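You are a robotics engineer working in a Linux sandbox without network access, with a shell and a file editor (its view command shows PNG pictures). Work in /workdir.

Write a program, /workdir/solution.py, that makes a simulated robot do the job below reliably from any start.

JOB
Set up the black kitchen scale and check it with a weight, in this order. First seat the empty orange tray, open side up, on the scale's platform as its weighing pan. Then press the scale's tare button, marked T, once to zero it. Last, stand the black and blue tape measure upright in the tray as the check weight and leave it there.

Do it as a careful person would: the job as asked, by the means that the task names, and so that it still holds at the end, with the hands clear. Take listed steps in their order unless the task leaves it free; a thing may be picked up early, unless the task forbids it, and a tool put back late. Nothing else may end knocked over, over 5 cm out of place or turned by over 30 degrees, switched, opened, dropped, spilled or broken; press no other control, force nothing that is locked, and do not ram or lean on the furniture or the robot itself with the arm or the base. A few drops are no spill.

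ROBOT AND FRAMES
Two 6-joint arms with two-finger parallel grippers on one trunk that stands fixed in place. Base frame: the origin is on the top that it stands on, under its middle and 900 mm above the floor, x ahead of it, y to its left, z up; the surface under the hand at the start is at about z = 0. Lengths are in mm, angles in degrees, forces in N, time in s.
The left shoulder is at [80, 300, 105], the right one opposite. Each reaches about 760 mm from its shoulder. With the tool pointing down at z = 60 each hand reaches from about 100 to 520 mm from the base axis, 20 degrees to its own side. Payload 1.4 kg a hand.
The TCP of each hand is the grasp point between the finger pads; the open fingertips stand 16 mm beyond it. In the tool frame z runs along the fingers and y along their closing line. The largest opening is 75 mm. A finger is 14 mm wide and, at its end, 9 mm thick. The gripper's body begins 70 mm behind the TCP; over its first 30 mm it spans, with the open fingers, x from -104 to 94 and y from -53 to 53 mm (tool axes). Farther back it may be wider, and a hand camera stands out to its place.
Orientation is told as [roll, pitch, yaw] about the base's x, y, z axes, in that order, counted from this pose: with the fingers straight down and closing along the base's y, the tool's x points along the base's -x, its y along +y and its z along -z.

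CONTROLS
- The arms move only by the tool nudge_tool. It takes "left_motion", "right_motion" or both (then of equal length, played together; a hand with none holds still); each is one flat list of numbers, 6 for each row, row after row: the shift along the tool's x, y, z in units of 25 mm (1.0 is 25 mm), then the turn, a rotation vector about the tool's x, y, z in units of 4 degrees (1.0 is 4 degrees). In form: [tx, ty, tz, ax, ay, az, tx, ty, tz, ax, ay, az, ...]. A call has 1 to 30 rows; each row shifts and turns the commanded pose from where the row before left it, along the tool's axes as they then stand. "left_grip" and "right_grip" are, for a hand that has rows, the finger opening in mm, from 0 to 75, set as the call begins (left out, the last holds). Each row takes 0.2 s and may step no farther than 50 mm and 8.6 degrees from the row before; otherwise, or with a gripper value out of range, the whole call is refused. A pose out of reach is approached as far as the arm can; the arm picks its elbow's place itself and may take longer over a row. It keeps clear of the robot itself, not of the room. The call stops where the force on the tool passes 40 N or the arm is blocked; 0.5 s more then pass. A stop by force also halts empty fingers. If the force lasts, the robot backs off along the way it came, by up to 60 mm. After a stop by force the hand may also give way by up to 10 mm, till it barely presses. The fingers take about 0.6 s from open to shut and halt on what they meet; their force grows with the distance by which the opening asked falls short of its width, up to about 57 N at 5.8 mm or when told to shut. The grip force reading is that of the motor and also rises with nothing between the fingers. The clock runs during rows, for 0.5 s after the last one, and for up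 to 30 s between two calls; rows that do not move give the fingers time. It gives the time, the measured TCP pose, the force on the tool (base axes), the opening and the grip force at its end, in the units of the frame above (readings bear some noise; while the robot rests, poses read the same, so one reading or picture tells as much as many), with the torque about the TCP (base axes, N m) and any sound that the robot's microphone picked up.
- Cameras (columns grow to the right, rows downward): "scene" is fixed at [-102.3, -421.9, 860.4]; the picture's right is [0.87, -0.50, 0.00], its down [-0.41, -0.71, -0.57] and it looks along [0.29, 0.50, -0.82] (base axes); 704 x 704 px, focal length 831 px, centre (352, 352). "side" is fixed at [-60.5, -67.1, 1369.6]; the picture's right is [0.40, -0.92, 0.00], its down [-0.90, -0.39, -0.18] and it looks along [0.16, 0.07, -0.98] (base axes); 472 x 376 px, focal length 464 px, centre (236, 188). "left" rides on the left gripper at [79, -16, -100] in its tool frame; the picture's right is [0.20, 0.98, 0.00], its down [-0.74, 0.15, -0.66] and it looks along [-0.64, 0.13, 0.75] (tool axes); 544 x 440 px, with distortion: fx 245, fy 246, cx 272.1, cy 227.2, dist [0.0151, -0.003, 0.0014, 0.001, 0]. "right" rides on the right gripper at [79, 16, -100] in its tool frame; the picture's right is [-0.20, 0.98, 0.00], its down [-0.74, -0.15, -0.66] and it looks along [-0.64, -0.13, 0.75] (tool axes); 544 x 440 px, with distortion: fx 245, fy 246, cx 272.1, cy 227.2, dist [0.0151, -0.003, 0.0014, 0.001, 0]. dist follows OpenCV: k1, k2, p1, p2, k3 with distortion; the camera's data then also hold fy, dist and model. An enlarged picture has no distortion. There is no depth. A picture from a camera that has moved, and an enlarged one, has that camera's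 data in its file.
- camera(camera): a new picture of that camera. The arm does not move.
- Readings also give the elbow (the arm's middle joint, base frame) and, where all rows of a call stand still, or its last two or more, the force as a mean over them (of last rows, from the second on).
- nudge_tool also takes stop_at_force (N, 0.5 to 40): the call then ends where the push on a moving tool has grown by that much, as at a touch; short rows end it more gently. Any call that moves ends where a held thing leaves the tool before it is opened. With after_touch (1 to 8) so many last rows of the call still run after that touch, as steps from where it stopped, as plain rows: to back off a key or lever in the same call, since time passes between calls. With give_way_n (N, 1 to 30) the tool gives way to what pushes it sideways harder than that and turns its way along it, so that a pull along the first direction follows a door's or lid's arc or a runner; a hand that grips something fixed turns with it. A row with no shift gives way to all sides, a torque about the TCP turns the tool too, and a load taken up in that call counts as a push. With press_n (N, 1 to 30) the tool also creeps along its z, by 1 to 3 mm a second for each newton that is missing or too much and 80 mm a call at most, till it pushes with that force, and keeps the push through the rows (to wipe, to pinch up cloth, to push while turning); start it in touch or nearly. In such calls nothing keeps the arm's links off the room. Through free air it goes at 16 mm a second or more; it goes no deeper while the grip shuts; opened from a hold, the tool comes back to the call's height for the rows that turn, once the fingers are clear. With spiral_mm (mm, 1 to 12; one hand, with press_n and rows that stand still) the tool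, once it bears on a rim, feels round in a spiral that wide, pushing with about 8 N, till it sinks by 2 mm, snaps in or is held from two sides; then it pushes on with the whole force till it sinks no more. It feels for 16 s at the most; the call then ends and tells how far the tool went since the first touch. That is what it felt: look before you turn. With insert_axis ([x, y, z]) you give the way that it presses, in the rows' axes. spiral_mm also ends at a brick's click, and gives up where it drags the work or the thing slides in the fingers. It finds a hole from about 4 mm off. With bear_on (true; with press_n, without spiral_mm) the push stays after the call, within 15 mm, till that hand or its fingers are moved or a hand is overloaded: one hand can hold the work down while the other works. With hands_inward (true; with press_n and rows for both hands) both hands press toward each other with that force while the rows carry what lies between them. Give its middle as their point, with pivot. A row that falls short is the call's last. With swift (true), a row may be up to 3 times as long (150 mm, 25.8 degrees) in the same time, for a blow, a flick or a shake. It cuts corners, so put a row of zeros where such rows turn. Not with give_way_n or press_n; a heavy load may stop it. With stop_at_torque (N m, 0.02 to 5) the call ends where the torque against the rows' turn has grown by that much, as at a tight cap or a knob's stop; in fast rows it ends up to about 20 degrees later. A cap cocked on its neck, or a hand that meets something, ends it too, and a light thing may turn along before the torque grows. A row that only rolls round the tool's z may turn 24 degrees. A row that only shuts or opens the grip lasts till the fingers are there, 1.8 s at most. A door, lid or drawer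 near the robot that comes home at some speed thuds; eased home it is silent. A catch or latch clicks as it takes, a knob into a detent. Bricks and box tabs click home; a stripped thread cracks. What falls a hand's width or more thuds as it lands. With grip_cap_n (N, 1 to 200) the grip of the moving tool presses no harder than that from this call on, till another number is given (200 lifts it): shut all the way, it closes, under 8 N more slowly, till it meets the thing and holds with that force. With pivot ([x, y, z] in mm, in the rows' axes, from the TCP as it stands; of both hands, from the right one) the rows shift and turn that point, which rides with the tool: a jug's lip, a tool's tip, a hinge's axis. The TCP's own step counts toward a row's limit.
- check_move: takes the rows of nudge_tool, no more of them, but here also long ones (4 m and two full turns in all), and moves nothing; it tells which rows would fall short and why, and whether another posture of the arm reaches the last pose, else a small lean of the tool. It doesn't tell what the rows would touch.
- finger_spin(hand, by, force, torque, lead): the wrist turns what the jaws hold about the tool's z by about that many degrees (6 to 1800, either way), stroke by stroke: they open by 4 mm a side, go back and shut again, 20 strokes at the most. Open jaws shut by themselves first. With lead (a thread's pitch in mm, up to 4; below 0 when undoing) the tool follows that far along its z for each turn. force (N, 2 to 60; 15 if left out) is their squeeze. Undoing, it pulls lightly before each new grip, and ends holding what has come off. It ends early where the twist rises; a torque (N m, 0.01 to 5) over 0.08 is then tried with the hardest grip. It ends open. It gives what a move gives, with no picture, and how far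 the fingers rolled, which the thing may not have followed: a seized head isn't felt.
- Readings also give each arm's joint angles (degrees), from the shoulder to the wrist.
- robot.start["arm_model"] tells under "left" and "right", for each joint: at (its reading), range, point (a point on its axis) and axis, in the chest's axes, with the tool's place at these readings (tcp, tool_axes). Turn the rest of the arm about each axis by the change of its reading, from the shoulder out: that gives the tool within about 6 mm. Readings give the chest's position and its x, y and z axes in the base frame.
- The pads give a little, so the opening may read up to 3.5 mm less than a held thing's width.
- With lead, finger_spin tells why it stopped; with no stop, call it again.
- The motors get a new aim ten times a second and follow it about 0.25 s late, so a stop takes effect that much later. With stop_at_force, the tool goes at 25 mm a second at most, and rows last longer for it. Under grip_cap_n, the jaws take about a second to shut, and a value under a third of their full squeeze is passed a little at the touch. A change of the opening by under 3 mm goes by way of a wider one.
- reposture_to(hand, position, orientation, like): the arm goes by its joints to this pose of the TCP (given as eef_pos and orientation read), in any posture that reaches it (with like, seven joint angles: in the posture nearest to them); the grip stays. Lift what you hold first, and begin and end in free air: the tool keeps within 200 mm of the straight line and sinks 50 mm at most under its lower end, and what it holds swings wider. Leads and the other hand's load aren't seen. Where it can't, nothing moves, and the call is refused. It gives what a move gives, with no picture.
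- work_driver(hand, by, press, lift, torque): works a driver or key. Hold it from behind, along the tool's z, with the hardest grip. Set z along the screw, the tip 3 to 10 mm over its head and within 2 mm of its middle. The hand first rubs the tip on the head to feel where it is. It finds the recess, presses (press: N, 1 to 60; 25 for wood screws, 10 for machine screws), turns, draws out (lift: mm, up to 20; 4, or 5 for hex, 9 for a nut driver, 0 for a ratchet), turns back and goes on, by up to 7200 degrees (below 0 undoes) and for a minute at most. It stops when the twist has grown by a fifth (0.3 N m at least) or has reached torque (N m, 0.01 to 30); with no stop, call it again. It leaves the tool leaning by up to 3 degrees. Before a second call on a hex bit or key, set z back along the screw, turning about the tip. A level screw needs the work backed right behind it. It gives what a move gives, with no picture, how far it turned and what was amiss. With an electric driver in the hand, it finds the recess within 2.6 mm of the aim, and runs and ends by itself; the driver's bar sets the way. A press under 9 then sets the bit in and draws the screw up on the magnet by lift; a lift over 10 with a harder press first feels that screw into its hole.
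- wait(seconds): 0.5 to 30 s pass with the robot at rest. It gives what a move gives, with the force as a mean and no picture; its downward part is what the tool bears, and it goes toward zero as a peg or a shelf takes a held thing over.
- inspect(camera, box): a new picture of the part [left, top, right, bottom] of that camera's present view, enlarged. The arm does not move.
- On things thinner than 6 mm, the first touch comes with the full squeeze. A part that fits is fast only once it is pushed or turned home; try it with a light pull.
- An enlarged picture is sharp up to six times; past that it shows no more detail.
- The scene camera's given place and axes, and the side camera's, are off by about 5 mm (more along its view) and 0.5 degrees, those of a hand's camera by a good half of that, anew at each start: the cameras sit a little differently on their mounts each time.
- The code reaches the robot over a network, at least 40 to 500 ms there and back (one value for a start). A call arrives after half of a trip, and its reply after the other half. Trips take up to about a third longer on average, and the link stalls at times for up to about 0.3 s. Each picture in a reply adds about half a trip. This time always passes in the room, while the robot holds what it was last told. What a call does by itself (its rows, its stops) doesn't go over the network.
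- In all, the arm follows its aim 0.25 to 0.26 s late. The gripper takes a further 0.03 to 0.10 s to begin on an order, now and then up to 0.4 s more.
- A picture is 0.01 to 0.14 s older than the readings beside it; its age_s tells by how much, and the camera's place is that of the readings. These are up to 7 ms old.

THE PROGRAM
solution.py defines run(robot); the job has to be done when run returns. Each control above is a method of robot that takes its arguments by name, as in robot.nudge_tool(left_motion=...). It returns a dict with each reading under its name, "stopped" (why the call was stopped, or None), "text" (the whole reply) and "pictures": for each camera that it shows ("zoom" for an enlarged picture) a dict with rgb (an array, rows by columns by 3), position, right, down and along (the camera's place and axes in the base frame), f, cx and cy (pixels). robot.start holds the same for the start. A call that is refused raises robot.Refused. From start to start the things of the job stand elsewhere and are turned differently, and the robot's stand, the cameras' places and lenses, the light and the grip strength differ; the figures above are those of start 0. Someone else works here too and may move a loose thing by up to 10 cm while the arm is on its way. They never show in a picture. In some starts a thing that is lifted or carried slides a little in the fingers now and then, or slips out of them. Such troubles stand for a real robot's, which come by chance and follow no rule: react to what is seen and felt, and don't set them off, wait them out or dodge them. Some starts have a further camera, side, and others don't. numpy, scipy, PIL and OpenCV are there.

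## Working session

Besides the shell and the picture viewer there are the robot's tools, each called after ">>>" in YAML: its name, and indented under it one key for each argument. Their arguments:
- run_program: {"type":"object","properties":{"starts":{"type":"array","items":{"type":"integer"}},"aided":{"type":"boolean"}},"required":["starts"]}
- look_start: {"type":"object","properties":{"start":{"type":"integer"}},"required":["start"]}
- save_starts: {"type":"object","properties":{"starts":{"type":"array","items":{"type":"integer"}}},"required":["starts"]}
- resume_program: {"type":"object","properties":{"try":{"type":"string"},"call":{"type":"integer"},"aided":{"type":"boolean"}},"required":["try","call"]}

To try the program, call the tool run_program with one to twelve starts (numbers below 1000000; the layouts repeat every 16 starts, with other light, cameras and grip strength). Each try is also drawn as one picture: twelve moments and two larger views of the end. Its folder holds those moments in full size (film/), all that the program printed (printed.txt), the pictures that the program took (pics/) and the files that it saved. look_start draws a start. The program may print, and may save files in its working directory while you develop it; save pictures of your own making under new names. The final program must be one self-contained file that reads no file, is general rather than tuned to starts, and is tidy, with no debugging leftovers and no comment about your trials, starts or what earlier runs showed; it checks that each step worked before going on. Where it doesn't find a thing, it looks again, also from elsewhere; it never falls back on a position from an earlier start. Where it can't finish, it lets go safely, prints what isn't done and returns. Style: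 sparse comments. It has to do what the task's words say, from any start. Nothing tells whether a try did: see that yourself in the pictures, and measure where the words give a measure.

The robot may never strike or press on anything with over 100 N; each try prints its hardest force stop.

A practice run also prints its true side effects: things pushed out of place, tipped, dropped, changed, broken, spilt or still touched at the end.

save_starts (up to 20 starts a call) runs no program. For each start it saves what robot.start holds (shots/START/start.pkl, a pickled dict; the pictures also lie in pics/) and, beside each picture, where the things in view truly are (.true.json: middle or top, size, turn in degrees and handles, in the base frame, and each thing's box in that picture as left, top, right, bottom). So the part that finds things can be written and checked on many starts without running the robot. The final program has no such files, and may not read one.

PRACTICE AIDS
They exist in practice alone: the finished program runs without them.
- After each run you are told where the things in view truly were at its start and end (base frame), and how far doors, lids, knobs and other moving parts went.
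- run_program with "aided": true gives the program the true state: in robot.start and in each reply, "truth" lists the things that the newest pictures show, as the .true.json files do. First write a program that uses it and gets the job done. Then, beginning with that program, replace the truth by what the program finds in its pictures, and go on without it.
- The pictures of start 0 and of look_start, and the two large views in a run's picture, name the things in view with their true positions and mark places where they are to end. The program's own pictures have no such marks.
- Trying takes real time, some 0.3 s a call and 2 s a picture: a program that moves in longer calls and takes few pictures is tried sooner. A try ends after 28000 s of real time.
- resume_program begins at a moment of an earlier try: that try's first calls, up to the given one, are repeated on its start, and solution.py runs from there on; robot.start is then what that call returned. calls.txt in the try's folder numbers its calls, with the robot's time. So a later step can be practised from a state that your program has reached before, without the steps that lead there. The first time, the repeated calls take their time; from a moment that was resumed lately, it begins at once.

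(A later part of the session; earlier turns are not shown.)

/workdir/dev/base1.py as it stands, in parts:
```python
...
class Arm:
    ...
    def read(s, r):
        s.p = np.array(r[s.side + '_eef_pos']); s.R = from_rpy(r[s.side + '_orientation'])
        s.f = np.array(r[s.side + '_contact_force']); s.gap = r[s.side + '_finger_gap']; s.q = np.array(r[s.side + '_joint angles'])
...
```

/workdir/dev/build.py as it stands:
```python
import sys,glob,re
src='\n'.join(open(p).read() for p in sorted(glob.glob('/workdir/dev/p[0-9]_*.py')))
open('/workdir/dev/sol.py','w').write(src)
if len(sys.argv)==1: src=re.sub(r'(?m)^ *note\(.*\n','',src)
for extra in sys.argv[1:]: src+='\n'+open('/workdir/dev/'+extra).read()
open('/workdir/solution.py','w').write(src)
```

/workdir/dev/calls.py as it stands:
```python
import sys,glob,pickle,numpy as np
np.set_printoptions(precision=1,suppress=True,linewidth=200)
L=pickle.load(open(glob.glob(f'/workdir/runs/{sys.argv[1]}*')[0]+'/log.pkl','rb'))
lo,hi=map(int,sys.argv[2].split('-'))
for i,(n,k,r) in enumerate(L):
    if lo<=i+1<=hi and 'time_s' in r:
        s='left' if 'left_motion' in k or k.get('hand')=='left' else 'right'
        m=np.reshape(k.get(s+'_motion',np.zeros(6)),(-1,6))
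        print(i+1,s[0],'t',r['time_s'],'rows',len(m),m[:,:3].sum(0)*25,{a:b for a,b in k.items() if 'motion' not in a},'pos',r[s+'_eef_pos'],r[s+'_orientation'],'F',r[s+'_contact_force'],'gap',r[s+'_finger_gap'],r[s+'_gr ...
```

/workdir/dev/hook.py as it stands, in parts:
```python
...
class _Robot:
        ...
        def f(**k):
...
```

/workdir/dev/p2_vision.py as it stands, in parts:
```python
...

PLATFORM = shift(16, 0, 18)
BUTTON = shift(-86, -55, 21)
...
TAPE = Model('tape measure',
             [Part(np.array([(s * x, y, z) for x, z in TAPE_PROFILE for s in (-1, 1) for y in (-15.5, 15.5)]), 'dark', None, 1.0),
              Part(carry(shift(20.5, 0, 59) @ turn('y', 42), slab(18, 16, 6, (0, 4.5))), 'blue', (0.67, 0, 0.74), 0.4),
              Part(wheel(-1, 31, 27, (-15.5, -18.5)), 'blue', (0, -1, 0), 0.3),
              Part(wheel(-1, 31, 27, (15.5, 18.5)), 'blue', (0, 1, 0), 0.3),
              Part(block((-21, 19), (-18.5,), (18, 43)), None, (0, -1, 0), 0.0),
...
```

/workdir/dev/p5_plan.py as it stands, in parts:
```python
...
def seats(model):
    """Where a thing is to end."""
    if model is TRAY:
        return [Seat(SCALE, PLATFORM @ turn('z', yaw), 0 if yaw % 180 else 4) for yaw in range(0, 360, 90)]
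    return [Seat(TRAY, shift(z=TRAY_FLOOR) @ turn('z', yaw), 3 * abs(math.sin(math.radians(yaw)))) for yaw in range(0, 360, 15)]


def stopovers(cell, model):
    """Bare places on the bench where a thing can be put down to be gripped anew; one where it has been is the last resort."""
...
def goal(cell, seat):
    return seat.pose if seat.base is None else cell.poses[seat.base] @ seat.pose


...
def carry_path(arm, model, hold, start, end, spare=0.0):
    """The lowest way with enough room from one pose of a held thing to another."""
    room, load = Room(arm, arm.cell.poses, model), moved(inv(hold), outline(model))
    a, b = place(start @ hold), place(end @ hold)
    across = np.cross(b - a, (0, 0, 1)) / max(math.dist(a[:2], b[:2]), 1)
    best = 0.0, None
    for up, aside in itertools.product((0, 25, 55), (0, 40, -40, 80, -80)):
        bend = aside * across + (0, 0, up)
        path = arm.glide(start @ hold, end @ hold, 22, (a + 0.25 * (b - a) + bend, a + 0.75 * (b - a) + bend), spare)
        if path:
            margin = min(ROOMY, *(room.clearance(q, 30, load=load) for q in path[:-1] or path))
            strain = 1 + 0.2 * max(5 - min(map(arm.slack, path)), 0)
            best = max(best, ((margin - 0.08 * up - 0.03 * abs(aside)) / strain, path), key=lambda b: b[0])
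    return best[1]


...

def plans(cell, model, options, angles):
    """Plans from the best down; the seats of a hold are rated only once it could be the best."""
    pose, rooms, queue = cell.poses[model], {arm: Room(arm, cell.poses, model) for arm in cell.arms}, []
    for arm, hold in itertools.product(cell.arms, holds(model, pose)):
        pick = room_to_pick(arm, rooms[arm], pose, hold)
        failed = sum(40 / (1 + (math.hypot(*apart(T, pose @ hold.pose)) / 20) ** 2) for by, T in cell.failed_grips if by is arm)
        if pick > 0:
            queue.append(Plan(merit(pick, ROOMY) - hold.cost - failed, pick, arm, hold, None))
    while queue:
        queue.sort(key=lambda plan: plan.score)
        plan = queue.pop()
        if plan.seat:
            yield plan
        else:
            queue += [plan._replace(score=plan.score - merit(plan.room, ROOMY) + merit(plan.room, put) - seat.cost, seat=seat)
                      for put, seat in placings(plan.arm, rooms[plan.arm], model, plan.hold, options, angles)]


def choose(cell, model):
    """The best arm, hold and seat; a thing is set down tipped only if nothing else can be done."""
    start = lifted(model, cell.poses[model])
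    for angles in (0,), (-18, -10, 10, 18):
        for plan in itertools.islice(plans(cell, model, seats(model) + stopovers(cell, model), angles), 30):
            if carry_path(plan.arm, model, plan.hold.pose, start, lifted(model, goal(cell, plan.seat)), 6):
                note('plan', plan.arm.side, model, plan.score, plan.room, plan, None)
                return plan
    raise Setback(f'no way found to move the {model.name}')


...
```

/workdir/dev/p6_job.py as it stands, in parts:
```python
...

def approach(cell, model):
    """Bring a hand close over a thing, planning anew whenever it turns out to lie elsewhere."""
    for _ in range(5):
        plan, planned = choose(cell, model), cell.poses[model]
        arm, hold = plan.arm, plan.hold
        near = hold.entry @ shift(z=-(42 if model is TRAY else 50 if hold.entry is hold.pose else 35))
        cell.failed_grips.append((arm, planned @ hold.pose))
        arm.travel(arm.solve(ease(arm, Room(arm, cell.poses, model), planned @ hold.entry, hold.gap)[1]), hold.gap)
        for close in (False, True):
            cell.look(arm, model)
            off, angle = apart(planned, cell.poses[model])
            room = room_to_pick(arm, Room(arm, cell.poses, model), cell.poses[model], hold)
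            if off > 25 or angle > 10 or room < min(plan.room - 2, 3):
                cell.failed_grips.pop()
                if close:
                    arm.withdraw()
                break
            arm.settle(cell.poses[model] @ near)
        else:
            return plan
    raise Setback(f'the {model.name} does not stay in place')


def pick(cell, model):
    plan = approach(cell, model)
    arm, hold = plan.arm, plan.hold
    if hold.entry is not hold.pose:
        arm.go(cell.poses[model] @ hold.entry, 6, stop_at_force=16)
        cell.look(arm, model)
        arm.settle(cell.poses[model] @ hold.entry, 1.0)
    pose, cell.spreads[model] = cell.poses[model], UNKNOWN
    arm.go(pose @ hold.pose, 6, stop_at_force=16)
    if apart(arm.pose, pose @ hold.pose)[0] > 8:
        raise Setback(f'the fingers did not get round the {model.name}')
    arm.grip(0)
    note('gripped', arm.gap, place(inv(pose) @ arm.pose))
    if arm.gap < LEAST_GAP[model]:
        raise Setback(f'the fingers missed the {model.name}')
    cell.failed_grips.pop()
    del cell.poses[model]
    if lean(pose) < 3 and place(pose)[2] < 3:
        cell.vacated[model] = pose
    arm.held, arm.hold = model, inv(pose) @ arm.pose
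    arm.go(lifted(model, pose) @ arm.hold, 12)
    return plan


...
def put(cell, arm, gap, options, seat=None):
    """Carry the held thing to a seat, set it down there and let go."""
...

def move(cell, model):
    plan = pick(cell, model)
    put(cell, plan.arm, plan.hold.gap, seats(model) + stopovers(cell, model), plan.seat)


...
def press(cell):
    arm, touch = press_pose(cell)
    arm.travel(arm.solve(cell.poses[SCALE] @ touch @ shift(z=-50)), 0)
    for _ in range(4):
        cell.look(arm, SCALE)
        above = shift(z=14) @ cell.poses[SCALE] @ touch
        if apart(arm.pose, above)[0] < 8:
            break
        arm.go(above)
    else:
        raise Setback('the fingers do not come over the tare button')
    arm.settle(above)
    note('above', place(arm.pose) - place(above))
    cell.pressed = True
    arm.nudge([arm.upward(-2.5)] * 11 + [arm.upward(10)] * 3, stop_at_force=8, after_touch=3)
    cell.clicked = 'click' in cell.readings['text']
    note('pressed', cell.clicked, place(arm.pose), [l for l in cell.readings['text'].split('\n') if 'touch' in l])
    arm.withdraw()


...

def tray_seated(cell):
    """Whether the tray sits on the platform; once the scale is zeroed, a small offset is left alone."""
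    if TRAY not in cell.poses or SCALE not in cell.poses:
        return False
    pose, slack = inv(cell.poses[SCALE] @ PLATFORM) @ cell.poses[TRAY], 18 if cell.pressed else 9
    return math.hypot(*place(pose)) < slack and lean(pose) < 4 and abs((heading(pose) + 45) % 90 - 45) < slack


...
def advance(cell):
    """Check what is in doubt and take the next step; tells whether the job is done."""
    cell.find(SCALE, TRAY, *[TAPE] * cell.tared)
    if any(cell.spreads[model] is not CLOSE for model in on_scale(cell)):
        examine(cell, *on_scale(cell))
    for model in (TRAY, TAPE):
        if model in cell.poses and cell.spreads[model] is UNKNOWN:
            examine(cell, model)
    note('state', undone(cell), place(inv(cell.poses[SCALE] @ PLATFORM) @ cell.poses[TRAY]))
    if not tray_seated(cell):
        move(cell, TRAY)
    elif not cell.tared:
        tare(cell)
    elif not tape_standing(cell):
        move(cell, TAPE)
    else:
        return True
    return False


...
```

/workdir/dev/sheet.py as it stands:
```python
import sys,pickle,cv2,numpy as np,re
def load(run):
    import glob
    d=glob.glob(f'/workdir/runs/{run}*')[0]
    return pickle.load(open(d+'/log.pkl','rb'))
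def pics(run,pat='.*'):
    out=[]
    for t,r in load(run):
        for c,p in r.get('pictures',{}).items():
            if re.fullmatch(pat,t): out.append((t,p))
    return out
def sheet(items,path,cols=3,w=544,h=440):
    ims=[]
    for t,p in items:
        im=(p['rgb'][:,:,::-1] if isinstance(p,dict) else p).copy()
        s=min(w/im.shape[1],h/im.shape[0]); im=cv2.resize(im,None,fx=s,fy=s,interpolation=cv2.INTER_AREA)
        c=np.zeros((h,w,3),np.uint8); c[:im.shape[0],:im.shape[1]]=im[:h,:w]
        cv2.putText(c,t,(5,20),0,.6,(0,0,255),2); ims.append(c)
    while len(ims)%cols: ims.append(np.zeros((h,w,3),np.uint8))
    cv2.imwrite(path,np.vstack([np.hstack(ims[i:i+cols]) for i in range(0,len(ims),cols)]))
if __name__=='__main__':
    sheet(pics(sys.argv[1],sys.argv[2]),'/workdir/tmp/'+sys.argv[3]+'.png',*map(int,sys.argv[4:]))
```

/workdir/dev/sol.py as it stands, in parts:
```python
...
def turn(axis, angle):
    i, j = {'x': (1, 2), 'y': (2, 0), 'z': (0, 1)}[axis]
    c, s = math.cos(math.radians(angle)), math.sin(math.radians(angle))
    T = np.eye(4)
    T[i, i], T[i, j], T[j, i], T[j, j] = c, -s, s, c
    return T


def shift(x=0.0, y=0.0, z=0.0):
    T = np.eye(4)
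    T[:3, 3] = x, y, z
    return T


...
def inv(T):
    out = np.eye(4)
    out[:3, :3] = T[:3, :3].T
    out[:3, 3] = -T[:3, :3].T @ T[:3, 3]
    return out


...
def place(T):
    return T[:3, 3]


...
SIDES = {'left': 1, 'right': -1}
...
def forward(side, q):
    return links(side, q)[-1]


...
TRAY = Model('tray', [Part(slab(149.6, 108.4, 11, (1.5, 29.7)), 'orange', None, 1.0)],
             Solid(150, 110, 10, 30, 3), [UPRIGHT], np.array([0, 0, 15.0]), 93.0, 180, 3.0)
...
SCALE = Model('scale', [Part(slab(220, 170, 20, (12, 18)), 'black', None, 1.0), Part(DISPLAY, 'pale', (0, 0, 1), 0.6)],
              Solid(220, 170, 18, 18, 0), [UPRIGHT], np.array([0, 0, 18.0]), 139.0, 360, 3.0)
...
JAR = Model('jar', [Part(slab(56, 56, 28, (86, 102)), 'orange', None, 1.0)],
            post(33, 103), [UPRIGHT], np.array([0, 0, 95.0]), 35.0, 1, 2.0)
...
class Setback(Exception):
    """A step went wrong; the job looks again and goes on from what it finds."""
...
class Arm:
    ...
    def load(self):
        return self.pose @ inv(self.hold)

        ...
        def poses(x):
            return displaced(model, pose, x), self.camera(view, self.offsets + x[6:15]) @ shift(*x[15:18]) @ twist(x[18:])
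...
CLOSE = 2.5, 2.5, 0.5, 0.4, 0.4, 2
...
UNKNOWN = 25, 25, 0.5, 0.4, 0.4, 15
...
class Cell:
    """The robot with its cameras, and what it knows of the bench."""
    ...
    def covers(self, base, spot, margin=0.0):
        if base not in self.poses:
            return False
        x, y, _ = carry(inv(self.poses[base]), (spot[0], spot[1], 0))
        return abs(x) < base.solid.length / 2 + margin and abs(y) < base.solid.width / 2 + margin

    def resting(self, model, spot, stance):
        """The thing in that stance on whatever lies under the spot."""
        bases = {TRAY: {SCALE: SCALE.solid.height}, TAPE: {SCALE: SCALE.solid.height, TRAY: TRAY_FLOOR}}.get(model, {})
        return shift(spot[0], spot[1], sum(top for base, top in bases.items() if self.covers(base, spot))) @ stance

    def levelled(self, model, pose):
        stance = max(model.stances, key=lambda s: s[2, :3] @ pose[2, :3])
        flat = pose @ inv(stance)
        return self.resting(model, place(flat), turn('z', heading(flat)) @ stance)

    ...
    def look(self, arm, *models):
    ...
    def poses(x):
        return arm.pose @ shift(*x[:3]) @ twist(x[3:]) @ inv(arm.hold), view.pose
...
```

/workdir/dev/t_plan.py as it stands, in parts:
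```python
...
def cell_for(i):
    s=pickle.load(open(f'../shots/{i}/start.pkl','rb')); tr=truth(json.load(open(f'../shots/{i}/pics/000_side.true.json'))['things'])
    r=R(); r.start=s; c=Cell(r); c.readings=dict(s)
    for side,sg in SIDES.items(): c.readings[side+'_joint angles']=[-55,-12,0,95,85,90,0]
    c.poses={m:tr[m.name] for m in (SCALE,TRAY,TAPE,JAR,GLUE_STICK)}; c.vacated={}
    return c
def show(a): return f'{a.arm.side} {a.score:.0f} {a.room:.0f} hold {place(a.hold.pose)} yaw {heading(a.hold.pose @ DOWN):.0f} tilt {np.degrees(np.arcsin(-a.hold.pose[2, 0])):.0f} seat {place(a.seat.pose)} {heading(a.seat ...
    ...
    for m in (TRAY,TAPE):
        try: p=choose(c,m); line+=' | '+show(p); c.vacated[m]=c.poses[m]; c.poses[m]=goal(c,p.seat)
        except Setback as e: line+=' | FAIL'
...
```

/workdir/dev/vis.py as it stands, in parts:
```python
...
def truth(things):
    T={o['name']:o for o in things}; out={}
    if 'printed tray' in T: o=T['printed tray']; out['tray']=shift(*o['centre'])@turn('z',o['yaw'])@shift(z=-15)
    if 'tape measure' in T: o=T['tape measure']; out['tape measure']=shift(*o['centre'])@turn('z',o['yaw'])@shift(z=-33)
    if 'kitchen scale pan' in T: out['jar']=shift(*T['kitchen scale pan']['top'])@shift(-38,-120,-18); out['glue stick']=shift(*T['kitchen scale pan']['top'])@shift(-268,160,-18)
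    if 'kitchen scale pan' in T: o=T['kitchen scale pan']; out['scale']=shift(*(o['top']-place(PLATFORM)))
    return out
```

```bash
cd /workdir/dev; cat > t_press.py <<'E'
import sol,sys,os
from vis import *
for run in sorted(glob.glob('/workdir/runs/01[1456]*')+glob.glob('/workdir/runs/009*')):
    L=pickle.load(open(run+'/log.pkl','rb')); N=open(run+'/notes.txt').read().split('\n')
    class R:
        start=L[0][2]; Refused=Exception
        def camera(s,**k): return L[R.i][2]
    c=Cell(R()); rng=np.random.default_rng(0); line=os.path.basename(run)
    def note(*a):
        global line
        if a[0]=='hand' and a[2] is TRAY: f=a[4]; line+=f' | sur {a[3]:.0f} sup {f.support:.2f} len {f.length:.0f}'
    sol.note=note
    for i,(n,k,r) in enumerate(L):
        R.i=i
        if 'time_s' in r and 'left_joint angles' in r: c.readings=r
        if n=='camera' and k['camera'] in SIDES:
            arm=c.arms[k['camera']=='right']
            if arm.gap<1 and any(l.startswith(f'[{i+1}] hand') and 'scale' in l for l in N):
                tr=truth(r['truth']['things'] if isinstance(r['truth'],dict) else r['truth'])
                for m in (SCALE,TRAY,JAR):
                    if m not in c.poses: c.poses[m],c.spreads[m]=shift(*rng.normal(0,1,2))@tr[m.name],CLOSE
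                try:
                    c.look(arm,SCALE,TRAY)
                    line+=f" err {(place(c.poses[TRAY])-place(c.poses[SCALE])-place(tr['tray'])+place(tr['scale']))[:2]}"
                except Setback as e: line+=' SETBACK'
    print(line)
E
python3 t_press.py
```

```text
009_start0 | sur 0 sup 0.91 len 221 err [1.3 0.2] | sur 0 sup 0.91 len 225 err [1.8 0.6]
009_start11 | sur 2 sup 0.98 len 261 err [0.7 0.8] | sur 1 sup 1.00 len 207 err [1.2 0.9]
009_start2 | sur 0 sup 0.96 len 236 err [1.3 0.4] | sur 0 sup 1.00 len 226 err [1.6 0.8]
009_start3 | sur 0 sup 0.98 len 238 err [0.8 0.6] | sur 0 sup 0.97 len 222 err [0.9 1. ]
009_start7 | sur 1 sup 0.94 len 316 err [1.6 0.3] | sur 2 sup 1.00 len 331 err [2.7 1.5]
009_start9 | sur 1 sup 0.94 len 232 err [1.4 0.3] | sur 0 sup 1.00 len 241 err [1.4 0.7]
011_start20 | sur 0 sup 0.99 len 248 err [1.  0.5] | sur 0 sup 0.98 len 214 err [1.4 1.3]
011_start21 | sur 0 sup 0.98 len 250 err [1.2 0.2] | sur 0 sup 0.99 len 225 err [1.4 0.8]
011_start23 | sur 2 sup 0.94 len 323 err [1.9 0.3] | sur 2 sup 0.99 len 329 err [3.4 1.4]
011_start25 | sur 1 sup 1.00 len 261 err [1.3 0.6] | sur 0 sup 0.96 len 239 err [1.5 1.1]
011_start27 | sur 2 sup 0.99 len 273 err [1.2 0.6] | sur 1 sup 0.99 len 235 err [1.8 0.7]
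011_start28 | sur 0 sup 0.93 len 261 err [1.4 0.4] | sur 0 sup 0.99 len 221 err [1.9 0.6]
011_start30 | sur 0 sup 1.00 len 246 err [0.8 0.5] | sur 0 sup 0.96 len 233 err [0.7 1.1]
011_start31 | sur 0 sup 0.99 len 247 err [1.1 0.6] | sur 0 sup 0.99 len 236 err [1.4 1. ]
014_start27 | sur 3 sup 0.97 len 261 err [0.8 1.2] | sur 1 sup 1.00 len 246 err [1.7 1.9]
014_start37 | sur 0 sup 1.00 len 249 err [1.2 0.4] | sur 0 sup 0.97 len 228 err [1.7 0.9]
014_start41 | sur 2 sup 0.99 len 251 err [1.9 1. ] | sur 1 sup 0.98 len 242 err [2.7 1.9]
014_start43 | sur 3 sup 0.98 len 270 err [1.  1.5] | sur 1 sup 0.96 len 237 err [2.5 3. ]
014_start46 | sur 1 sup 0.98 len 234 err [1.3 0.6] | sur 1 sup 1.00 len 214 err [1.6 1.6]
014_start59 | sur 3 sup 0.93 len 257 err [1.  0.5] | sur 1 sup 0.98 len 214 err [1.4 0.5]
015_start43 | sur 2 sup 0.97 len 277 err [0.7 1.3] | sur 1 sup 1.00 len 233 err [1.6 2.3]
015_start57 | sur 1 sup 0.98 len 268 err [1.4 0.3] | sur 0 sup 0.96 len 242 err [1.5 1.1]
015_start59 | sur 2 sup 0.93 len 257 err [1.1 0.6] | sur 1 sup 0.97 len 220 err [1.8 0.6]
015_start75 | sur 4 sup 0.89 len 271 err [0.7 1.2] | sur 2 sup 0.95 len 243 err [0.8 1. ]
016_start107 | sur 5 sup 0.87 len 222 err [-1.7  0.6] | sur 10 sup 0.91 len 164 err [-14.2  -0. ]
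016_start43 | sur 3 sup 0.99 len 275 err [0.8 1.2] | sur 1 sup 0.98 len 236 err [1.9 2.4]
016_start59 | sur 2 sup 0.97 len 273 err [1.1 0.7] | sur 1 sup 1.00 len 218 err [1.5 0.7]
016_start91 | sur 2 sup 0.93 len 247 err [0.7 1.1] | sur 1 sup 0.97 len 234 err [1.1 1.1]
```

```bash
cd /workdir/dev; for d in ../runs/009* ../runs/01[1456]*; do echo "$(basename $d) $(grep -m1 'set down' $d/notes.txt | cut -d' ' -f4-) | $(grep -A30 -m1 'set down' $d/notes.txt | grep -m1 ' true ' | sed 's/.*true//; s/measure.*//') | $(grep -A30 -m1 'set down' $d/notes.txt | grep -m1 state | sed 's/.*\] \[/[/')"; done; python3 calls.py 016_start43 28-40
```

```text
009_start0 [2.8 2.3 0.3] [5.2, -3.6, 3.7] |  ed tray [502, 72, 33] -91 0 ale pan [498, 70, 18] -90   | [2.1 2.1 0.1]
009_start11 [ 4.  -1.5  0.1] [0.1, 1.0, 4.5] |  ed tray [508, 120, 33] -91 0 ale pan [498, 120, 18] -90   | [6.7 1.9 0.1]
009_start2 [3.4 0.4 1.2] [4.2, -4.2, 3.0] |  ed tray [502, 21, 33] -90 0 ale pan [498, 20, 18] -90   | [1.8 1.6 0.1]
009_start3 [2.9 2.2 1.5] [4.4, -2.8, 5.9] |  ed tray [504, 73, 33] -90 0 ale pan [498, 70, 18] -90   | [3.8 3.2 0. ]
009_start7 [2.7 0.3 2.7] [3.3, -2.2, 9.9] |  ed tray [500, -430, 33] 89 0 ale pan [498, -430, 18] -90   | [-1.5  0.6  0.1]
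009_start9 [4.8 0.5 1.3] [3.9, -3.4, 5.3] |  ed tray [503, 20, 33] -90 0 ale pan [498, 20, 18] -90   | [ 3.5 -0.2  0. ]
011_start20 [ 2.6 -0.2  1.2] [-3.3, 1.5, 1.1] |  ed tray [450, 72, 33] -90 0 ale pan [448, 70, 18] -90   | [2.2 1.2 0.1]
011_start21 [1.7 0.5 0.9] [3.1, -1.4, 2.8] |  ed tray [500, 74, 33] -90 0 ale pan [498, 70, 18] -90   | [2.3 5.  0.1]
011_start23 [0.2 2.  1.7] [3.6, -0.5, 8.5] |  ed tray [498, -427, 33] 90 0 ale pan [498, -430, 18] -90   | [0.4 4.2 0.1]
011_start25 [ 3.5 -0.4  2. ] [3.3, -2.7, 1.6] |  ed tray [501, 21, 33] -90 0 ale pan [498, 20, 18] -90   | [4.  0.6 0. ]
011_start27 [ 3.  -0.3  0.5] [3.7, -1.6, 2.5] |  ed tray [503, 119, 33] -90 0 ale pan [498, 120, 18] -90   | [ 4.  -0.9  0.1]
011_start28 [2.4 1.9 1.1] [-1.9, 0.5, 1.8] |  ed tray [501, 122, 33] -90 0 ale pan [498, 120, 18] -90   | [2.7 1.3 0.1]
011_start30 [ 0.3 -0.2  2.8] [3.9, -3.0, 3.9] |  ed tray [448, 23, 33] -90 0 ale pan [448, 20, 18] -90   | [0.1 3.4 0.1]
011_start31 [2.9 0.  1.9] [-2.6, 1.4, 0.0] |  ed tray [501, 22, 33] -90 0 ale pan [498, 20, 18] -90   | [1.8 2.2 0.1]
014_start27 [ 3.6 -0.1  1.1] [4.5, -1.7, 3.3] |  ed tray [504, 118, 33] -90 0 ale pan [498, 120, 18] -90   | [ 3.9 -0.6  0.1]
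014_start37 [3.5 2.9 1.4] [2.4, -0.1, 3.5] |  ed tray [501, 74, 33] -90 0 ale pan [498, 70, 18] -90   | [3.5 4.3 0.1]
014_start41 [3.3 2.3 2. ] [2.5, -1.8, 7.5] |  ed tray [501, 22, 33] -90 0 ale pan [498, 20, 18] -90   | [4.  2.6 0. ]
014_start43 [ 4.6 -0.4  3. ] [2.6, -1.1, 4.5] |  ed tray [504, 118, 33] -90 0 ale pan [498, 120, 18] -90   | [3.7 0.  0.1]
014_start46 [1.5 0.8 2.3] [-0.3, -1.1, 2.6] |  ed tray [449, 24, 33] -90 0 ale pan [448, 20, 18] -90   | [2.3 3.2 0.1]
014_start59 [3.  1.1 0.8] [3.3, -2.0, 4.3] |  ed tray [504, 122, 33] -90 0 ale pan [498, 120, 18] -90   | [3.8 2.  0.1]
015_start43 [ 3.3 -0.9  3.1] [2.9, -2.5, 3.6] |  ed tray [505, 119, 33] -90 0 ale pan [498, 120, 18] -90   | [3.9 0.8 0.1]
015_start57 [1.9 0.7 1.3] [2.4, -1.6, 4.7] |  ed tray [499, 20, 33] -90 0 ale pan [498, 20, 18] -90   | [1.6 0.7 0. ]
015_start59 [2.8 0.9 1.8] [3.7, -2.0, 3.0] |  ed tray [503, 121, 33] -90 0 ale pan [498, 120, 18] -90   | [3.2 1.1 0.1]
015_start75 [ 1.4 -0.6  1.5] [-2.7, 1.8, 0.1] |  ed tray [500, 118, 33] -90 0 ale pan [498, 120, 18] -90   | [-0.4 -0.7  0.1]
016_start107 [5.2 1.8 5. ] [4.5, -1.5, 4.5] |  ed tray [504, 123, 33] -90 0 ale pan [498, 120, 18] -90   | [4.4 4.9 0.1]
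016_start43 [ 4.4 -0.1  3.3] [2.1, -2.4, 3.8] |  ed tray [505, 118, 33] -91 0 ale pan [498, 120, 18] -90   | [ 4.3 -1.1  0.1]
016_start59 [3.3 0.2 0.7] [2.2, -1.2, 4.3] |  ed tray [504, 121, 33] -90 0 ale pan [498, 120, 18] -90   | [4.4 1.3 0.1]
016_start91 [3.7 0.8 2.6] [3.0, -1.6, 3.3] |  ed tray [503, 122, 33] -90 0 ale pan [498, 120, 18] -90   | [4.7 2.8 0.1]
29 l t 67.9 rows 6 [-66.1  22.   13.5] {} pos [307.2, 89.8, 97.6] [-0.6, -14.4, -33.2] F [-3.4, 2.7, -2.9] gap 1.7 56.1 
30 l t 69.9 rows 6 [-44.8  53.3  10.2] {} pos [376.7, 92.5, 99.1] [1.9, -12.9, -64.9] F [-3.4, 2.5, -3.3] gap 1.7 55.6 
31 l t 71.6 rows 5 [-11.9  59.9   2.4] {} pos [438.1, 96.8, 102.9] [3.3, -10.1, -92.0] F [-6.4, 2.7, -2.4] gap 1.7 55.1 
33 l t 75.2 rows 4 [13.8  7.8 31.3] {} pos [448.0, 104.9, 70.2] [2.9, -11.5, -92.5] F [1.3, -1.4, 1.1] gap 1.7 55.9 
34 l t 76.8 rows 4 [ 0.  -0.1  5.1] {} pos [447.8, 104.7, 65.2] [2.8, -11.4, -92.5] F [-4.1, 2.3, -2.3] gap 1.7 56.1 
35 l t 78.3 rows 4 [-0.1  0.2  5.1] {} pos [448.3, 103.1, 60.6] [2.9, -11.5, -92.7] F [-2.0, 0.6, -0.8] gap 1.7 55.7 
36 l t 79.8 rows 4 [ 1.2 -0.7  4.9] {} pos [452.3, 103.8, 56.7] [3.8, -11.5, -92.6] F [2.1, -2.4, 3.8] gap 1.8 55.6 
37 l t 81.5 rows 4 [0. 0. 0.] {'left_grip': 32.0} pos [450.9, 103.1, 56.4] [3.4, -11.8, -92.6] F [-0.4, -0.3, 2.0] gap 31.7 0.1 
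38 l t 83.3 rows 5 [ -0.2   3.3 -49.9] {} pos [450.5, 113.4, 104.0] [3.1, -11.6, -92.6] F [-2.2, 1.8, -2.3] gap 31.7 0.2 
39 l t 86.5 rows 7 [  6.2 -19.5 -24.2] {'left_grip': 75.0} pos [429.3, 118.1, 124.4] [1.3, -10.2, -44.0] F [-5.0, 2.6, -2.4] gap 75.0 0.0 
40 l t 88.5 rows 6 [ -7.7 -14.1 -18.6] {} pos [426.8, 103.4, 143.4] [-0.9, -14.0, -0.9] F [-0.5, 0.2, -1.4] gap 75.0 0.1 
```

```bash
cd /workdir/dev; python3 - <<'E'
import re
def sub(f,a,b,n=1):
    s=open(f).read(); assert s.count(a)>=1,(f,a); open(f,'w').write(s.replace(a,b) if n==0 else s.replace(a,b,n))
sub('p2_vision.py','PLATFORM = shift(16, 0, 18)','PLATFORM = shift(14.5, 0, 18)')
# seats to choose from are handed down
sub('p5_plan.py','''def choose(cell, model):
    """The best arm, hold and seat; a thing is set down tipped only if nothing else can be done."""''','''def choose(cell, model, options):
    """The best arm, hold and seat; a thing is set down tipped only if nothing else can be done."""''')
sub('p5_plan.py','plans(cell, model, seats(model) + stopovers(cell, model), angles)','plans(cell, model, options, angles)')
sub('p5_plan.py','''    raise Setback(f'no way found to move the {model.name}')''','''    cell.spreads[model] = UNKNOWN
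    raise Setback(f'no way found to move the {model.name}')''')
sub('p5_plan.py','''    """The lowest way with enough room from one pose of a held thing to another."""''','''    """The lowest way with enough room from one pose of a held thing to another, if possible not over the tare button."""''')
sub('p5_plan.py','''    best = 0.0, None
    for up, aside in''','''    button = place(arm.cell.poses[SCALE] @ BUTTON)[:2] if SCALE in arm.cell.poses else np.full(2, math.inf)
    best = 0.0, None
    for up, aside in''')
sub('p5_plan.py','''            strain = 1 + 0.2 * max(5 - min(map(arm.slack, path)), 0)
''','''            wide = min(math.dist(place(forward(arm.side, q) @ inv(hold))[:2], button) for q in path)
            strain = 1 + 0.2 * max(5 - min(map(arm.slack, path)), 0) + 0.006 * max(60 - wide, 0)
''')
sub('p6_job.py','def approach(cell, model):','def approach(cell, model, options):')
sub('p6_job.py','choose(cell, model), cell','choose(cell, model, options), cell')
sub('p6_job.py','''def pick(cell, model):
    plan = approach(cell, model)''','''def pick(cell, model, options):
    plan = approach(cell, model, options)''')
sub('p6_job.py','''def move(cell, model):
    plan = pick(cell, model)
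    put(cell, plan.arm, plan.hold.gap, seats(model) + stopovers(cell, model), plan.seat)''','''def move(cell, model, options):
    """Take a thing to one of these seats or, failing that, to a place where it can be gripped anew."""
    plan = pick(cell, model, options + stopovers(cell, model))
    put(cell, plan.arm, plan.hold.gap, options + stopovers(cell, model), plan.seat)''')
sub('p6_job.py','''        cell.look(arm, SCALE)
        above =''','''        cell.look(arm, SCALE, TRAY)
        if not tray_seated(cell, 13):
            cell.spreads[TRAY] = UNKNOWN
            raise Setback('the tray no longer sits on the platform')
        above =''')
sub('p6_job.py','''def tray_seated(cell):
    """Whether the tray sits on the platform; once the scale is zeroed, a small offset is left alone."""''','''def tray_seated(cell, slack=9):
    """Whether the tray sits on the platform; once the scale is zeroed, a somewhat larger offset is left alone."""''')
sub('p6_job.py','18 if cell.pressed else 9','15 if cell.pressed else slack')
sub('p6_job.py','''    if not tray_seated(cell):
        move(cell, TRAY)
''','''    if not tray_seated(cell):
        if TAPE in cell.poses and cell.covers(TRAY, place(cell.poses[TAPE])):
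            move(cell, TAPE, [])
        else:
            move(cell, TRAY, seats(TRAY))
''')
sub('p6_job.py','''        move(cell, TAPE)
''','''        move(cell, TAPE, seats(TAPE))
''')
sub('t_plan.py','choose(c,m)','choose(c,m,seats(m)+stopovers(c,m))')
E
python3 build.py hook.py
cat > t_lying.py <<'E'
import sys
from t_plan import *
from multiprocessing import Pool
def one(k):
    rng=np.random.default_rng(k); i=int(rng.choice([0,1,3,4,7,11,12,14])); c=cell_for(i)
    c.vacated={TRAY:c.poses[TRAY],TAPE:c.poses[TAPE]}; c.poses[TRAY]=c.poses[SCALE]@PLATFORM@turn('z',90)
    a,b=place(c.vacated[TAPE]),place(c.poses[TRAY]); s=rng.choice([0.0,0.05,0.2,0.35,0.5,1.0])
    p=a+(b-a)*s+rng.normal(0,12,3)
    if math.hypot(*p[:2])<100: p*=100/math.hypot(*p[:2])
    yaw=rng.uniform(-180,180); st=rng.integers(1,3)
    c.poses[TAPE]=c.resting(TAPE,p,turn('z',yaw)@TAPE.stances[st]); t0=time.time(); line=f'{k} L{i} s{s} {p[:2]} yaw {yaw:.0f} st{st}'
    for n in range(3):
        try: pl=choose(c,TAPE,seats(TAPE)+stopovers(c,TAPE))
        except Setback: line+=' | FAIL'; break
        line+=' | '+show(pl)
        if pl.seat.base: break
        c.vacated[TAPE]=c.poses[TAPE]; c.poses[TAPE]=c.levelled(TAPE,goal(c,pl.seat))
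    return line+f' {time.time()-t0:.0f}s'
if __name__=='__main__':
    with Pool(2) as p:
        for l in p.imap(one,range(int(sys.argv[1]),int(sys.argv[2]))): print(l)
E
OMP_NUM_THREADS=1 python3 t_lying.py 0 24
```

```text
0 L12 s0.35 [189.  130.3] yaw 113 st2 | left -30 15 hold [ -0.  -16.6  29.4] yaw 90 tilt 70 seat [0.  9.9 7.8] 180 18 10s
1 L4 s0.35 [183.6 -61.9] yaw -68 st2 | left -31 12 hold [ -0.  -16.6  29.4] yaw 90 tilt 70 seat [0.  9.9 7.8] 180 18 7s
2 L12 s0.05 [ 42.4 118.8] yaw 36 st2 | FAIL 2s
3 L12 s0.0 [ -5.7 129. ] yaw -146 st1 | FAIL 1s
4 L11 s1.0 [495.9 140. ] yaw 39 st1 | FAIL 0s
5 L11 s0.5 [274.6  53.5] yaw -161 st1 | FAIL 6s
6 L4 s0.35 [195.  -96.5] yaw 63 st2 | right -31 12 hold [ -0.  -16.6  29.4] yaw 90 tilt 70 seat [0.  9.9 7.8] 180 18 12s
7 L14 s0.35 [171.4 -69.7] yaw -72 st1 | left -44 3 hold [ 0.  16.6 29.4] yaw -90 tilt 70 seat [0.  9.9 7.8] -0 18 16s
8 L11 s0.05 [ 98.2 -19. ] yaw 133 st1 | left -46 2 hold [ 0.   6.6 29.4] yaw -90 tilt 70 seat [0.  9.9 7.8] -0 18 11s
9 L4 s1.0 [450.9  50.1] yaw 78 st2 | left -41 5 hold [ -0.  -14.5  32.4] yaw -90 tilt -40 seat [ 9.9 -0.   7.8] 90 18 13s
10 L12 s1.0 [489.3 110.6] yaw 5 st1 | FAIL 1s
11 L1 s0.0 [ 98.3 -67.3] yaw -127 st1 | FAIL 3s
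12 L7 s0.05 [  28.  -535.1] yaw -54 st1 | FAIL 1s
13 L14 s1.0 [411.1  31.5] yaw -152 st2 | FAIL 3s
14 L1 s0.5 [278.2 -49.9] yaw 51 st1 | FAIL 2s
15 L14 s0.5 [241.9 -63.7] yaw 26 st2 | right -31 13 hold [ -0.  -16.6  29.4] yaw 90 tilt 70 seat [0.  9.9 7.8] 180 18 9s
16 L7 s0.35 [ 175.4 -495.5] yaw 44 st1 | FAIL 0s
17 L11 s1.0 [502.1 113.5] yaw -103 st1 | left -63 6 hold [ 0.  14.9 31.9] yaw 90 tilt -45 seat [248.6 163.9   4.8] -60 18 | left 35 25 hold [ 0.  0. 42.] yaw 0 tilt 20 seat [0. 0. 3.] -75 0 17s
18 L14 s0.2 [ 89.6 -78.3] yaw 169 st2 | FAIL 1s
19 L7 s0.2 [ 103.5 -521. ] yaw -68 st1 | right -29 17 hold [ 0.  16.6 29.4] yaw -90 tilt 70 seat [0.  9.9 7.8] -0 18 7s
20 L14 s0.05 [ 53.  -89.6] yaw -33 st1 | right -59 1 hold [ 0.  15.7 31. ] yaw 90 tilt -55 seat [4.9 8.6 7.8] -30 18 4s
21 L3 s0.5 [327.6 -44.9] yaw 47 st2 | right -29 17 hold [ -0.  -16.6  29.4] yaw 90 tilt 70 seat [0.  9.9 7.8] 180 18 12s
22 L12 s0.2 [105.2 107.6] yaw -15 st1 | FAIL 2s
23 L0 s0.5 [281.6 -28.7] yaw 55 st2 | right -29 17 hold [ -0.  -16.6  29.4] yaw 90 tilt 70 seat [0.  9.9 7.8] 180 18 14s
```

>>> run_program:
  starts: [100,101,102,103,104,105,106,108,109,110,111,112]
  aided: true

```text
start 100: the program ran to its end; ended at 167 s after 69 calls; force stops 0; side effects: none; picture: runs/017_start100/film.png
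truly, at the start (base frame, mm): printed tray middle [190.0, 109.0, 15.0], turned 0.0 degrees; kitchen scale pan top [448.0, 70.0, 18.0], turned -90.0 degrees; kitchen scale tare button middle [344.0, 15.0, 19.0], slid to -0.0 (shut 0.0, open 2.0); tape measure middle [26.0, -139.0, 33.0], turned -18.0 degrees; dryer heat dial middle [382.0, 300.0, 57.0], turned to 0.0 degrees (shut 0.0, open 180.0); printed block middle [400.0, -250.0, 18.0], turned -90.0 degrees; printed cup middle [400.0, -150.0, 38.0], turned -90.0 degrees; failed print middle [320.0, 303.0, 9.0], turned -90.0 degrees; printed knob middle [300.0, -175.0, 13.0], turned 132.0 degrees; glass cleaner bottle middle [430.0, -370.0, 112.0], turned 110.0 degrees; dryer lid middle [533.0, 360.0, 98.0], turned to -0.0 degrees (shut 0.0, open 100.0); dryer start button middle [385.0, 430.0, 53.0], slid to -0.0 (shut 0.0, open 2.0); spool dryer middle [509.0, 360.0, 46.0], turned -90.0 degrees; sponge middle [460.0, 198.0, 16.0]; lid middle [410.0, -50.0, 94.0], turned -90.0 degrees; scorched coaster middle [300.0, 215.0, 3.0], turned -82.0 degrees
truly, at the end (base frame, mm): printed tray middle [447.0, 75.0, 33.0], turned -90.0 degrees; kitchen scale pan top [448.0, 70.0, 18.0], turned -90.0 degrees; kitchen scale tare button middle [344.0, 15.0, 19.0], slid to -0.0 (shut 0.0, open 2.0); tape measure middle [448.0, 77.0, 55.0], turned 15.0 degrees; pair of laser goggles middle [249.0, 414.0, 25.0], turned -86.0 degrees; plywood coaster middle [175.0, 530.0, 3.0], turned -87.0 degrees; engraver mains cord middle [272.0, 611.0, 21.0]; cleaning cloth middle [248.0, -322.0, 1.0]; clip lever middle [337.0, 499.0, 10.0], turned to -0.0 degrees (shut 0.0, open 35.0); binder clip middle [334.0, 497.0, 5.0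], turned -60.0 degrees; dryer start button middle [385.0, 430.0, 53.0], slid to -0.0 (shut 0.0, open 2.0); clip lever middle [151.0, 287.0, 10.0], turned to -0.0 degrees (shut 0.0, open 35.0); glue stick cap middle [180.0, 230.0, 79.0], turned -90.0 degrees; engraver power switch middle [187.0, 705.0, 52.0], turned to -12.0 degrees (shut -12.0, open 12.0); binder clip middle [151.0, 284.0, 5.0], turned 10.0 degrees; glass cleaner bottle middle [430.0, -370.0, 112.0], turned 110.0 degrees
truly, parts that move: kitchen scale tare button slides from 0 (shut) to 2 (open) mm: -0 at the start, -0 to -0 on the way, -0 at the end; dryer heat dial turns from 0 (shut) to 180 (open) degrees: 0 at the start, 0 to 0 on the way, 0 at the end; dryer lid turns from 0 (shut) to 100 (open) degrees: -0 at the start, -0 to -0 on the way, -0 at the end; dryer start button slides from 0 (shut) to 2 (open) mm: -0 at the start, -0 to -0 on the way, -0 at the end; clip lever turns from 0 (shut) to 35 (open) degrees: -0 at the start, -0 to -0 on the way, -0 at the end; clip lever turns from 0 (shut) to 35 (open) degrees: -0 at the start, -0 to -0 on the way, -0 at the end; engraver power switch turns from -12 (shut) to 12 (open) degrees: -12 at the start, -12 to -12 on the way, -12 at the end; clip lever turns from 0 (shut) to 35 (open) degrees: -0 at the start, -0 to -0 on the way, -0 at the end
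Done.

start 101: the program ran to its end; ended at 161 s after 75 calls; force stops 0; side effects: none; picture: runs/017_start101/film.png
truly, at the start (base frame, mm): printed tray middle [240.0, 109.0, 15.0], turned 0.0 degrees; kitchen scale pan top [498.0, 70.0, 18.0], turned -90.0 degrees; kitchen scale tare button middle [394.0, 15.0, 19.0], slid to -0.0 (shut 0.0, open 2.0); tape measure middle [72.0, -76.0, 33.0], turned -18.0 degrees; dryer heat dial middle [432.0, 300.0, 57.0], turned to 0.0 degrees (shut 0.0, open 180.0); failed print middle [370.0, 303.0, 9.0], turned -90.0 degrees; printed knob middle [350.0, -175.0, 13.0], turned 132.0 degrees; printed block middle [450.0, -250.0, 18.0], turned -90.0 degrees; printed cup middle [450.0, -150.0, 38.0], turned -90.0 degrees; dryer start button middle [435.0, 430.0, 53.0], slid to -0.0 (shut 0.0, open 2.0); scorched coaster middle [350.0, 215.0, 3.0], turned -82.0 degrees; glass cleaner bottle middle [480.0, -370.0, 112.0], turned 110.0 degrees; printed cube middle [270.0, -185.0, 10.0], turned 95.0 degrees; spool dryer middle [559.0, 360.0, 46.0], turned -90.0 degrees; sponge middle [510.0, 198.0, 16.0]; cleaning cloth middle [298.0, -322.0, 1.0]
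truly, at the end (base frame, mm): printed tray middle [499.0, 71.0, 33.0], turned -90.0 degrees; kitchen scale pan top [498.0, 70.0, 18.0], turned -90.0 degrees; kitchen scale tare button middle [394.0, 15.0, 19.0], slid to -0.0 (shut 0.0, open 2.0); tape measure middle [501.0, 70.0, 55.0], turned -15.0 degrees; pair of laser goggles middle [299.0, 414.0, 25.0], turned -86.0 degrees; plywood coaster middle [225.0, 530.0, 3.0], turned -87.0 degrees; clip lever middle [201.0, 287.0, 10.0], turned to -0.0 degrees (shut 0.0, open 35.0); cleaning cloth middle [298.0, -322.0, 1.0]; glue stick cap middle [230.0, 230.0, 79.0], turned -90.0 degrees; binder clip middle [201.0, 284.0, 5.0], turned 10.0 degrees; engraver mains cord middle [322.0, 611.0, 21.0]; clip lever middle [387.0, 499.0, 10.0], turned to -0.0 degrees (shut 0.0, open 35.0); binder clip middle [384.0, 497.0, 5.0], turned -60.0 degrees; glue stick middle [230.0, 230.0, 39.0], turned -90.0 degrees; glass cleaner bottle trigger middle [490.0, -399.0, 180.0], turned to -0.0 degrees (shut 0.0, open 20.0); failed print middle [370.0, 303.0, 9.0], turned -90.0 degrees
truly, parts that move: kitchen scale tare button slides from 0 (shut) to 2 (open) mm: -0 at the start, -0 to -0 on the way, -0 at the end; dryer heat dial turns from 0 (shut) to 180 (open) degrees: 0 at the start, 0 to 0 on the way, 0 at the end; dryer start button slides from 0 (shut) to 2 (open) mm: -0 at the start, -0 to -0 on the way, -0 at the end; glass cleaner bottle trigger turns from 0 (shut) to 20 (open) degrees: -0 at the start, -0 to -0 on the way, -0 at the end; clip lever turns from 0 (shut) to 35 (open) degrees: -0 at the start, -0 to -0 on the way, -0 at the end; clip lever turns from 0 (shut) to 35 (open) degrees: -0 at the start, -0 to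 -0 on the way, -0 at the end; clip lever turns from 0 (shut) to 35 (open) degrees: -0 at the start, -0 to -0 on the way, -0 at the end; dryer lid turns from 0 (shut) to 100 (open) degrees: -0 at the start, -0 to -0 on the way, -0 at the end
Done.

start 102: the program ran to its end; ended at 175 s after 79 calls; force stops 0; side effects: gear white was pushed out of place; picture: runs/017_start102/film.png
truly, at the start (base frame, mm): printed tray middle [240.0, 109.0, 15.0], turned 0.0 degrees; kitchen scale pan top [498.0, 70.0, 18.0], turned -90.0 degrees; kitchen scale tare button middle [394.0, 15.0, 19.0], slid to -0.0 (shut 0.0, open 2.0); tape measure middle [71.0, -109.0, 33.0], turned -177.0 degrees; dryer heat dial middle [432.0, 300.0, 57.0], turned to 0.0 degrees (shut 0.0, open 180.0); failed print middle [370.0, 303.0, 9.0], turned -90.0 degrees; printed knob middle [350.0, -175.0, 13.0], turned 132.0 degrees; printed block middle [450.0, -250.0, 18.0], turned -90.0 degrees; printed cup middle [450.0, -150.0, 38.0], turned -90.0 degrees; scorched coaster middle [350.0, 215.0, 3.0], turned -82.0 degrees; dryer start button middle [435.0, 430.0, 53.0], slid to -0.0 (shut 0.0, open 2.0); printed cube middle [270.0, -185.0, 10.0], turned 95.0 degrees; glass cleaner bottle middle [480.0, -370.0, 112.0], turned 110.0 degrees; lid middle [460.0, -50.0, 94.0], turned -90.0 degrees; glue stick cap middle [230.0, 230.0, 79.0], turned -90.0 degrees; cleaning cloth middle [298.0, -322.0, 1.0]
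truly, at the end (base frame, mm): printed tray middle [498.0, 69.0, 33.0], turned -90.0 degrees; kitchen scale pan top [498.0, 70.0, 18.0], turned -90.0 degrees; kitchen scale tare button middle [394.0, 15.0, 19.0], slid to -0.0 (shut 0.0, open 2.0); tape measure middle [501.0, 73.0, 55.0], turned 15.0 degrees; pair of laser goggles middle [299.0, 414.0, 25.0], turned -86.0 degrees; plywood coaster middle [225.0, 530.0, 3.0], turned -87.0 degrees; clip lever middle [201.0, 287.0, 10.0], turned to -0.0 degrees (shut 0.0, open 35.0); binder clip middle [201.0, 284.0, 5.0], turned 10.0 degrees; glue stick cap middle [230.0, 230.0, 79.0], turned -90.0 degrees; cleaning cloth middle [298.0, -322.0, 1.0]; clip lever middle [387.0, 499.0, 10.0], turned to -0.0 degrees (shut 0.0, open 35.0); binder clip middle [384.0, 497.0, 5.0], turned -60.0 degrees; glue stick middle [230.0, 230.0, 39.0], turned -90.0 degrees; dryer start button middle [435.0, 430.0, 53.0], slid to -0.0 (shut 0.0, open 2.0); glass cleaner bottle trigger middle [490.0, -399.0, 180.0], turned to -0.0 degrees (shut 0.0, open 20.0); failed print middle [370.0, 303.0, 9.0], turned -90.0 degrees
truly, parts that move: kitchen scale tare button slides from 0 (shut) to 2 (open) mm: -0 at the start, -0 to -0 on the way, -0 at the end; dryer heat dial turns from 0 (shut) to 180 (open) degrees: 0 at the start, 0 to 0 on the way, 0 at the end; dryer start button slides from 0 (shut) to 2 (open) mm: -0 at the start, -0 to -0 on the way, -0 at the end; glass cleaner bottle trigger turns from 0 (shut) to 20 (open) degrees: -0 at the start, -0 to -0 on the way, -0 at the end; clip lever turns from 0 (shut) to 35 (open) degrees: -0 at the start, -0 to -0 on the way, -0 at the end; clip lever turns from 0 (shut) to 35 (open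) degrees: -0 at the start, -0 to -0 on the way, -0 at the end; clip lever turns from 0 (shut) to 35 (open) degrees: -0 at the start, -0 to -0 on the way, -0 at the end; dryer lid turns from 0 (shut) to 100 (open) degrees: -0 at the start, -0 to -0 on the way, -0 at the end
Done.

start 103: the program ran to its end; ended at 149 s after 71 calls; force stops 0; side effects: none; picture: runs/017_start103/film.png
truly, at the start (base frame, mm): printed tray middle [212.0, -369.0, 15.0], turned -177.0 degrees; kitchen scale pan top [498.0, -430.0, 18.0], turned -90.0 degrees; kitchen scale tare button middle [394.0, -485.0, 19.0], slid to -0.0 (shut 0.0, open 2.0); tape measure middle [-10.0, -550.0, 33.0], turned 166.0 degrees; engraver start button middle [238.0, 270.0, 53.0], slid to -0.0 (shut 0.0, open 2.0); printed bracket middle [220.0, -545.0, 20.0], turned -16.0 degrees; laser head middle [441.0, 265.0, 147.0], slid to -0.0 (shut 0.0, open 310.0); engraver power switch middle [237.0, 205.0, 52.0], turned to -12.0 degrees (shut -12.0, open 12.0); printed gear middle [220.0, -475.0, 4.0], turned -90.0 degrees; sanding block middle [240.0, -620.0, 15.0], turned -10.0 degrees; printed cube middle [210.0, -685.0, 10.0], turned 58.0 degrees; printed gear middle [295.0, -490.0, 4.0], turned -53.0 degrees; printed bracket middle [325.0, -565.0, 20.0], turned 21.0 degrees; engraver gantry middle [452.0, 436.0, 117.0], slid to -0.0 (shut -80.0, open 110.0); printed cube middle [270.0, -685.0, 10.0], turned 95.0 degrees; engraver mains cord middle [322.0, 111.0, 21.0]
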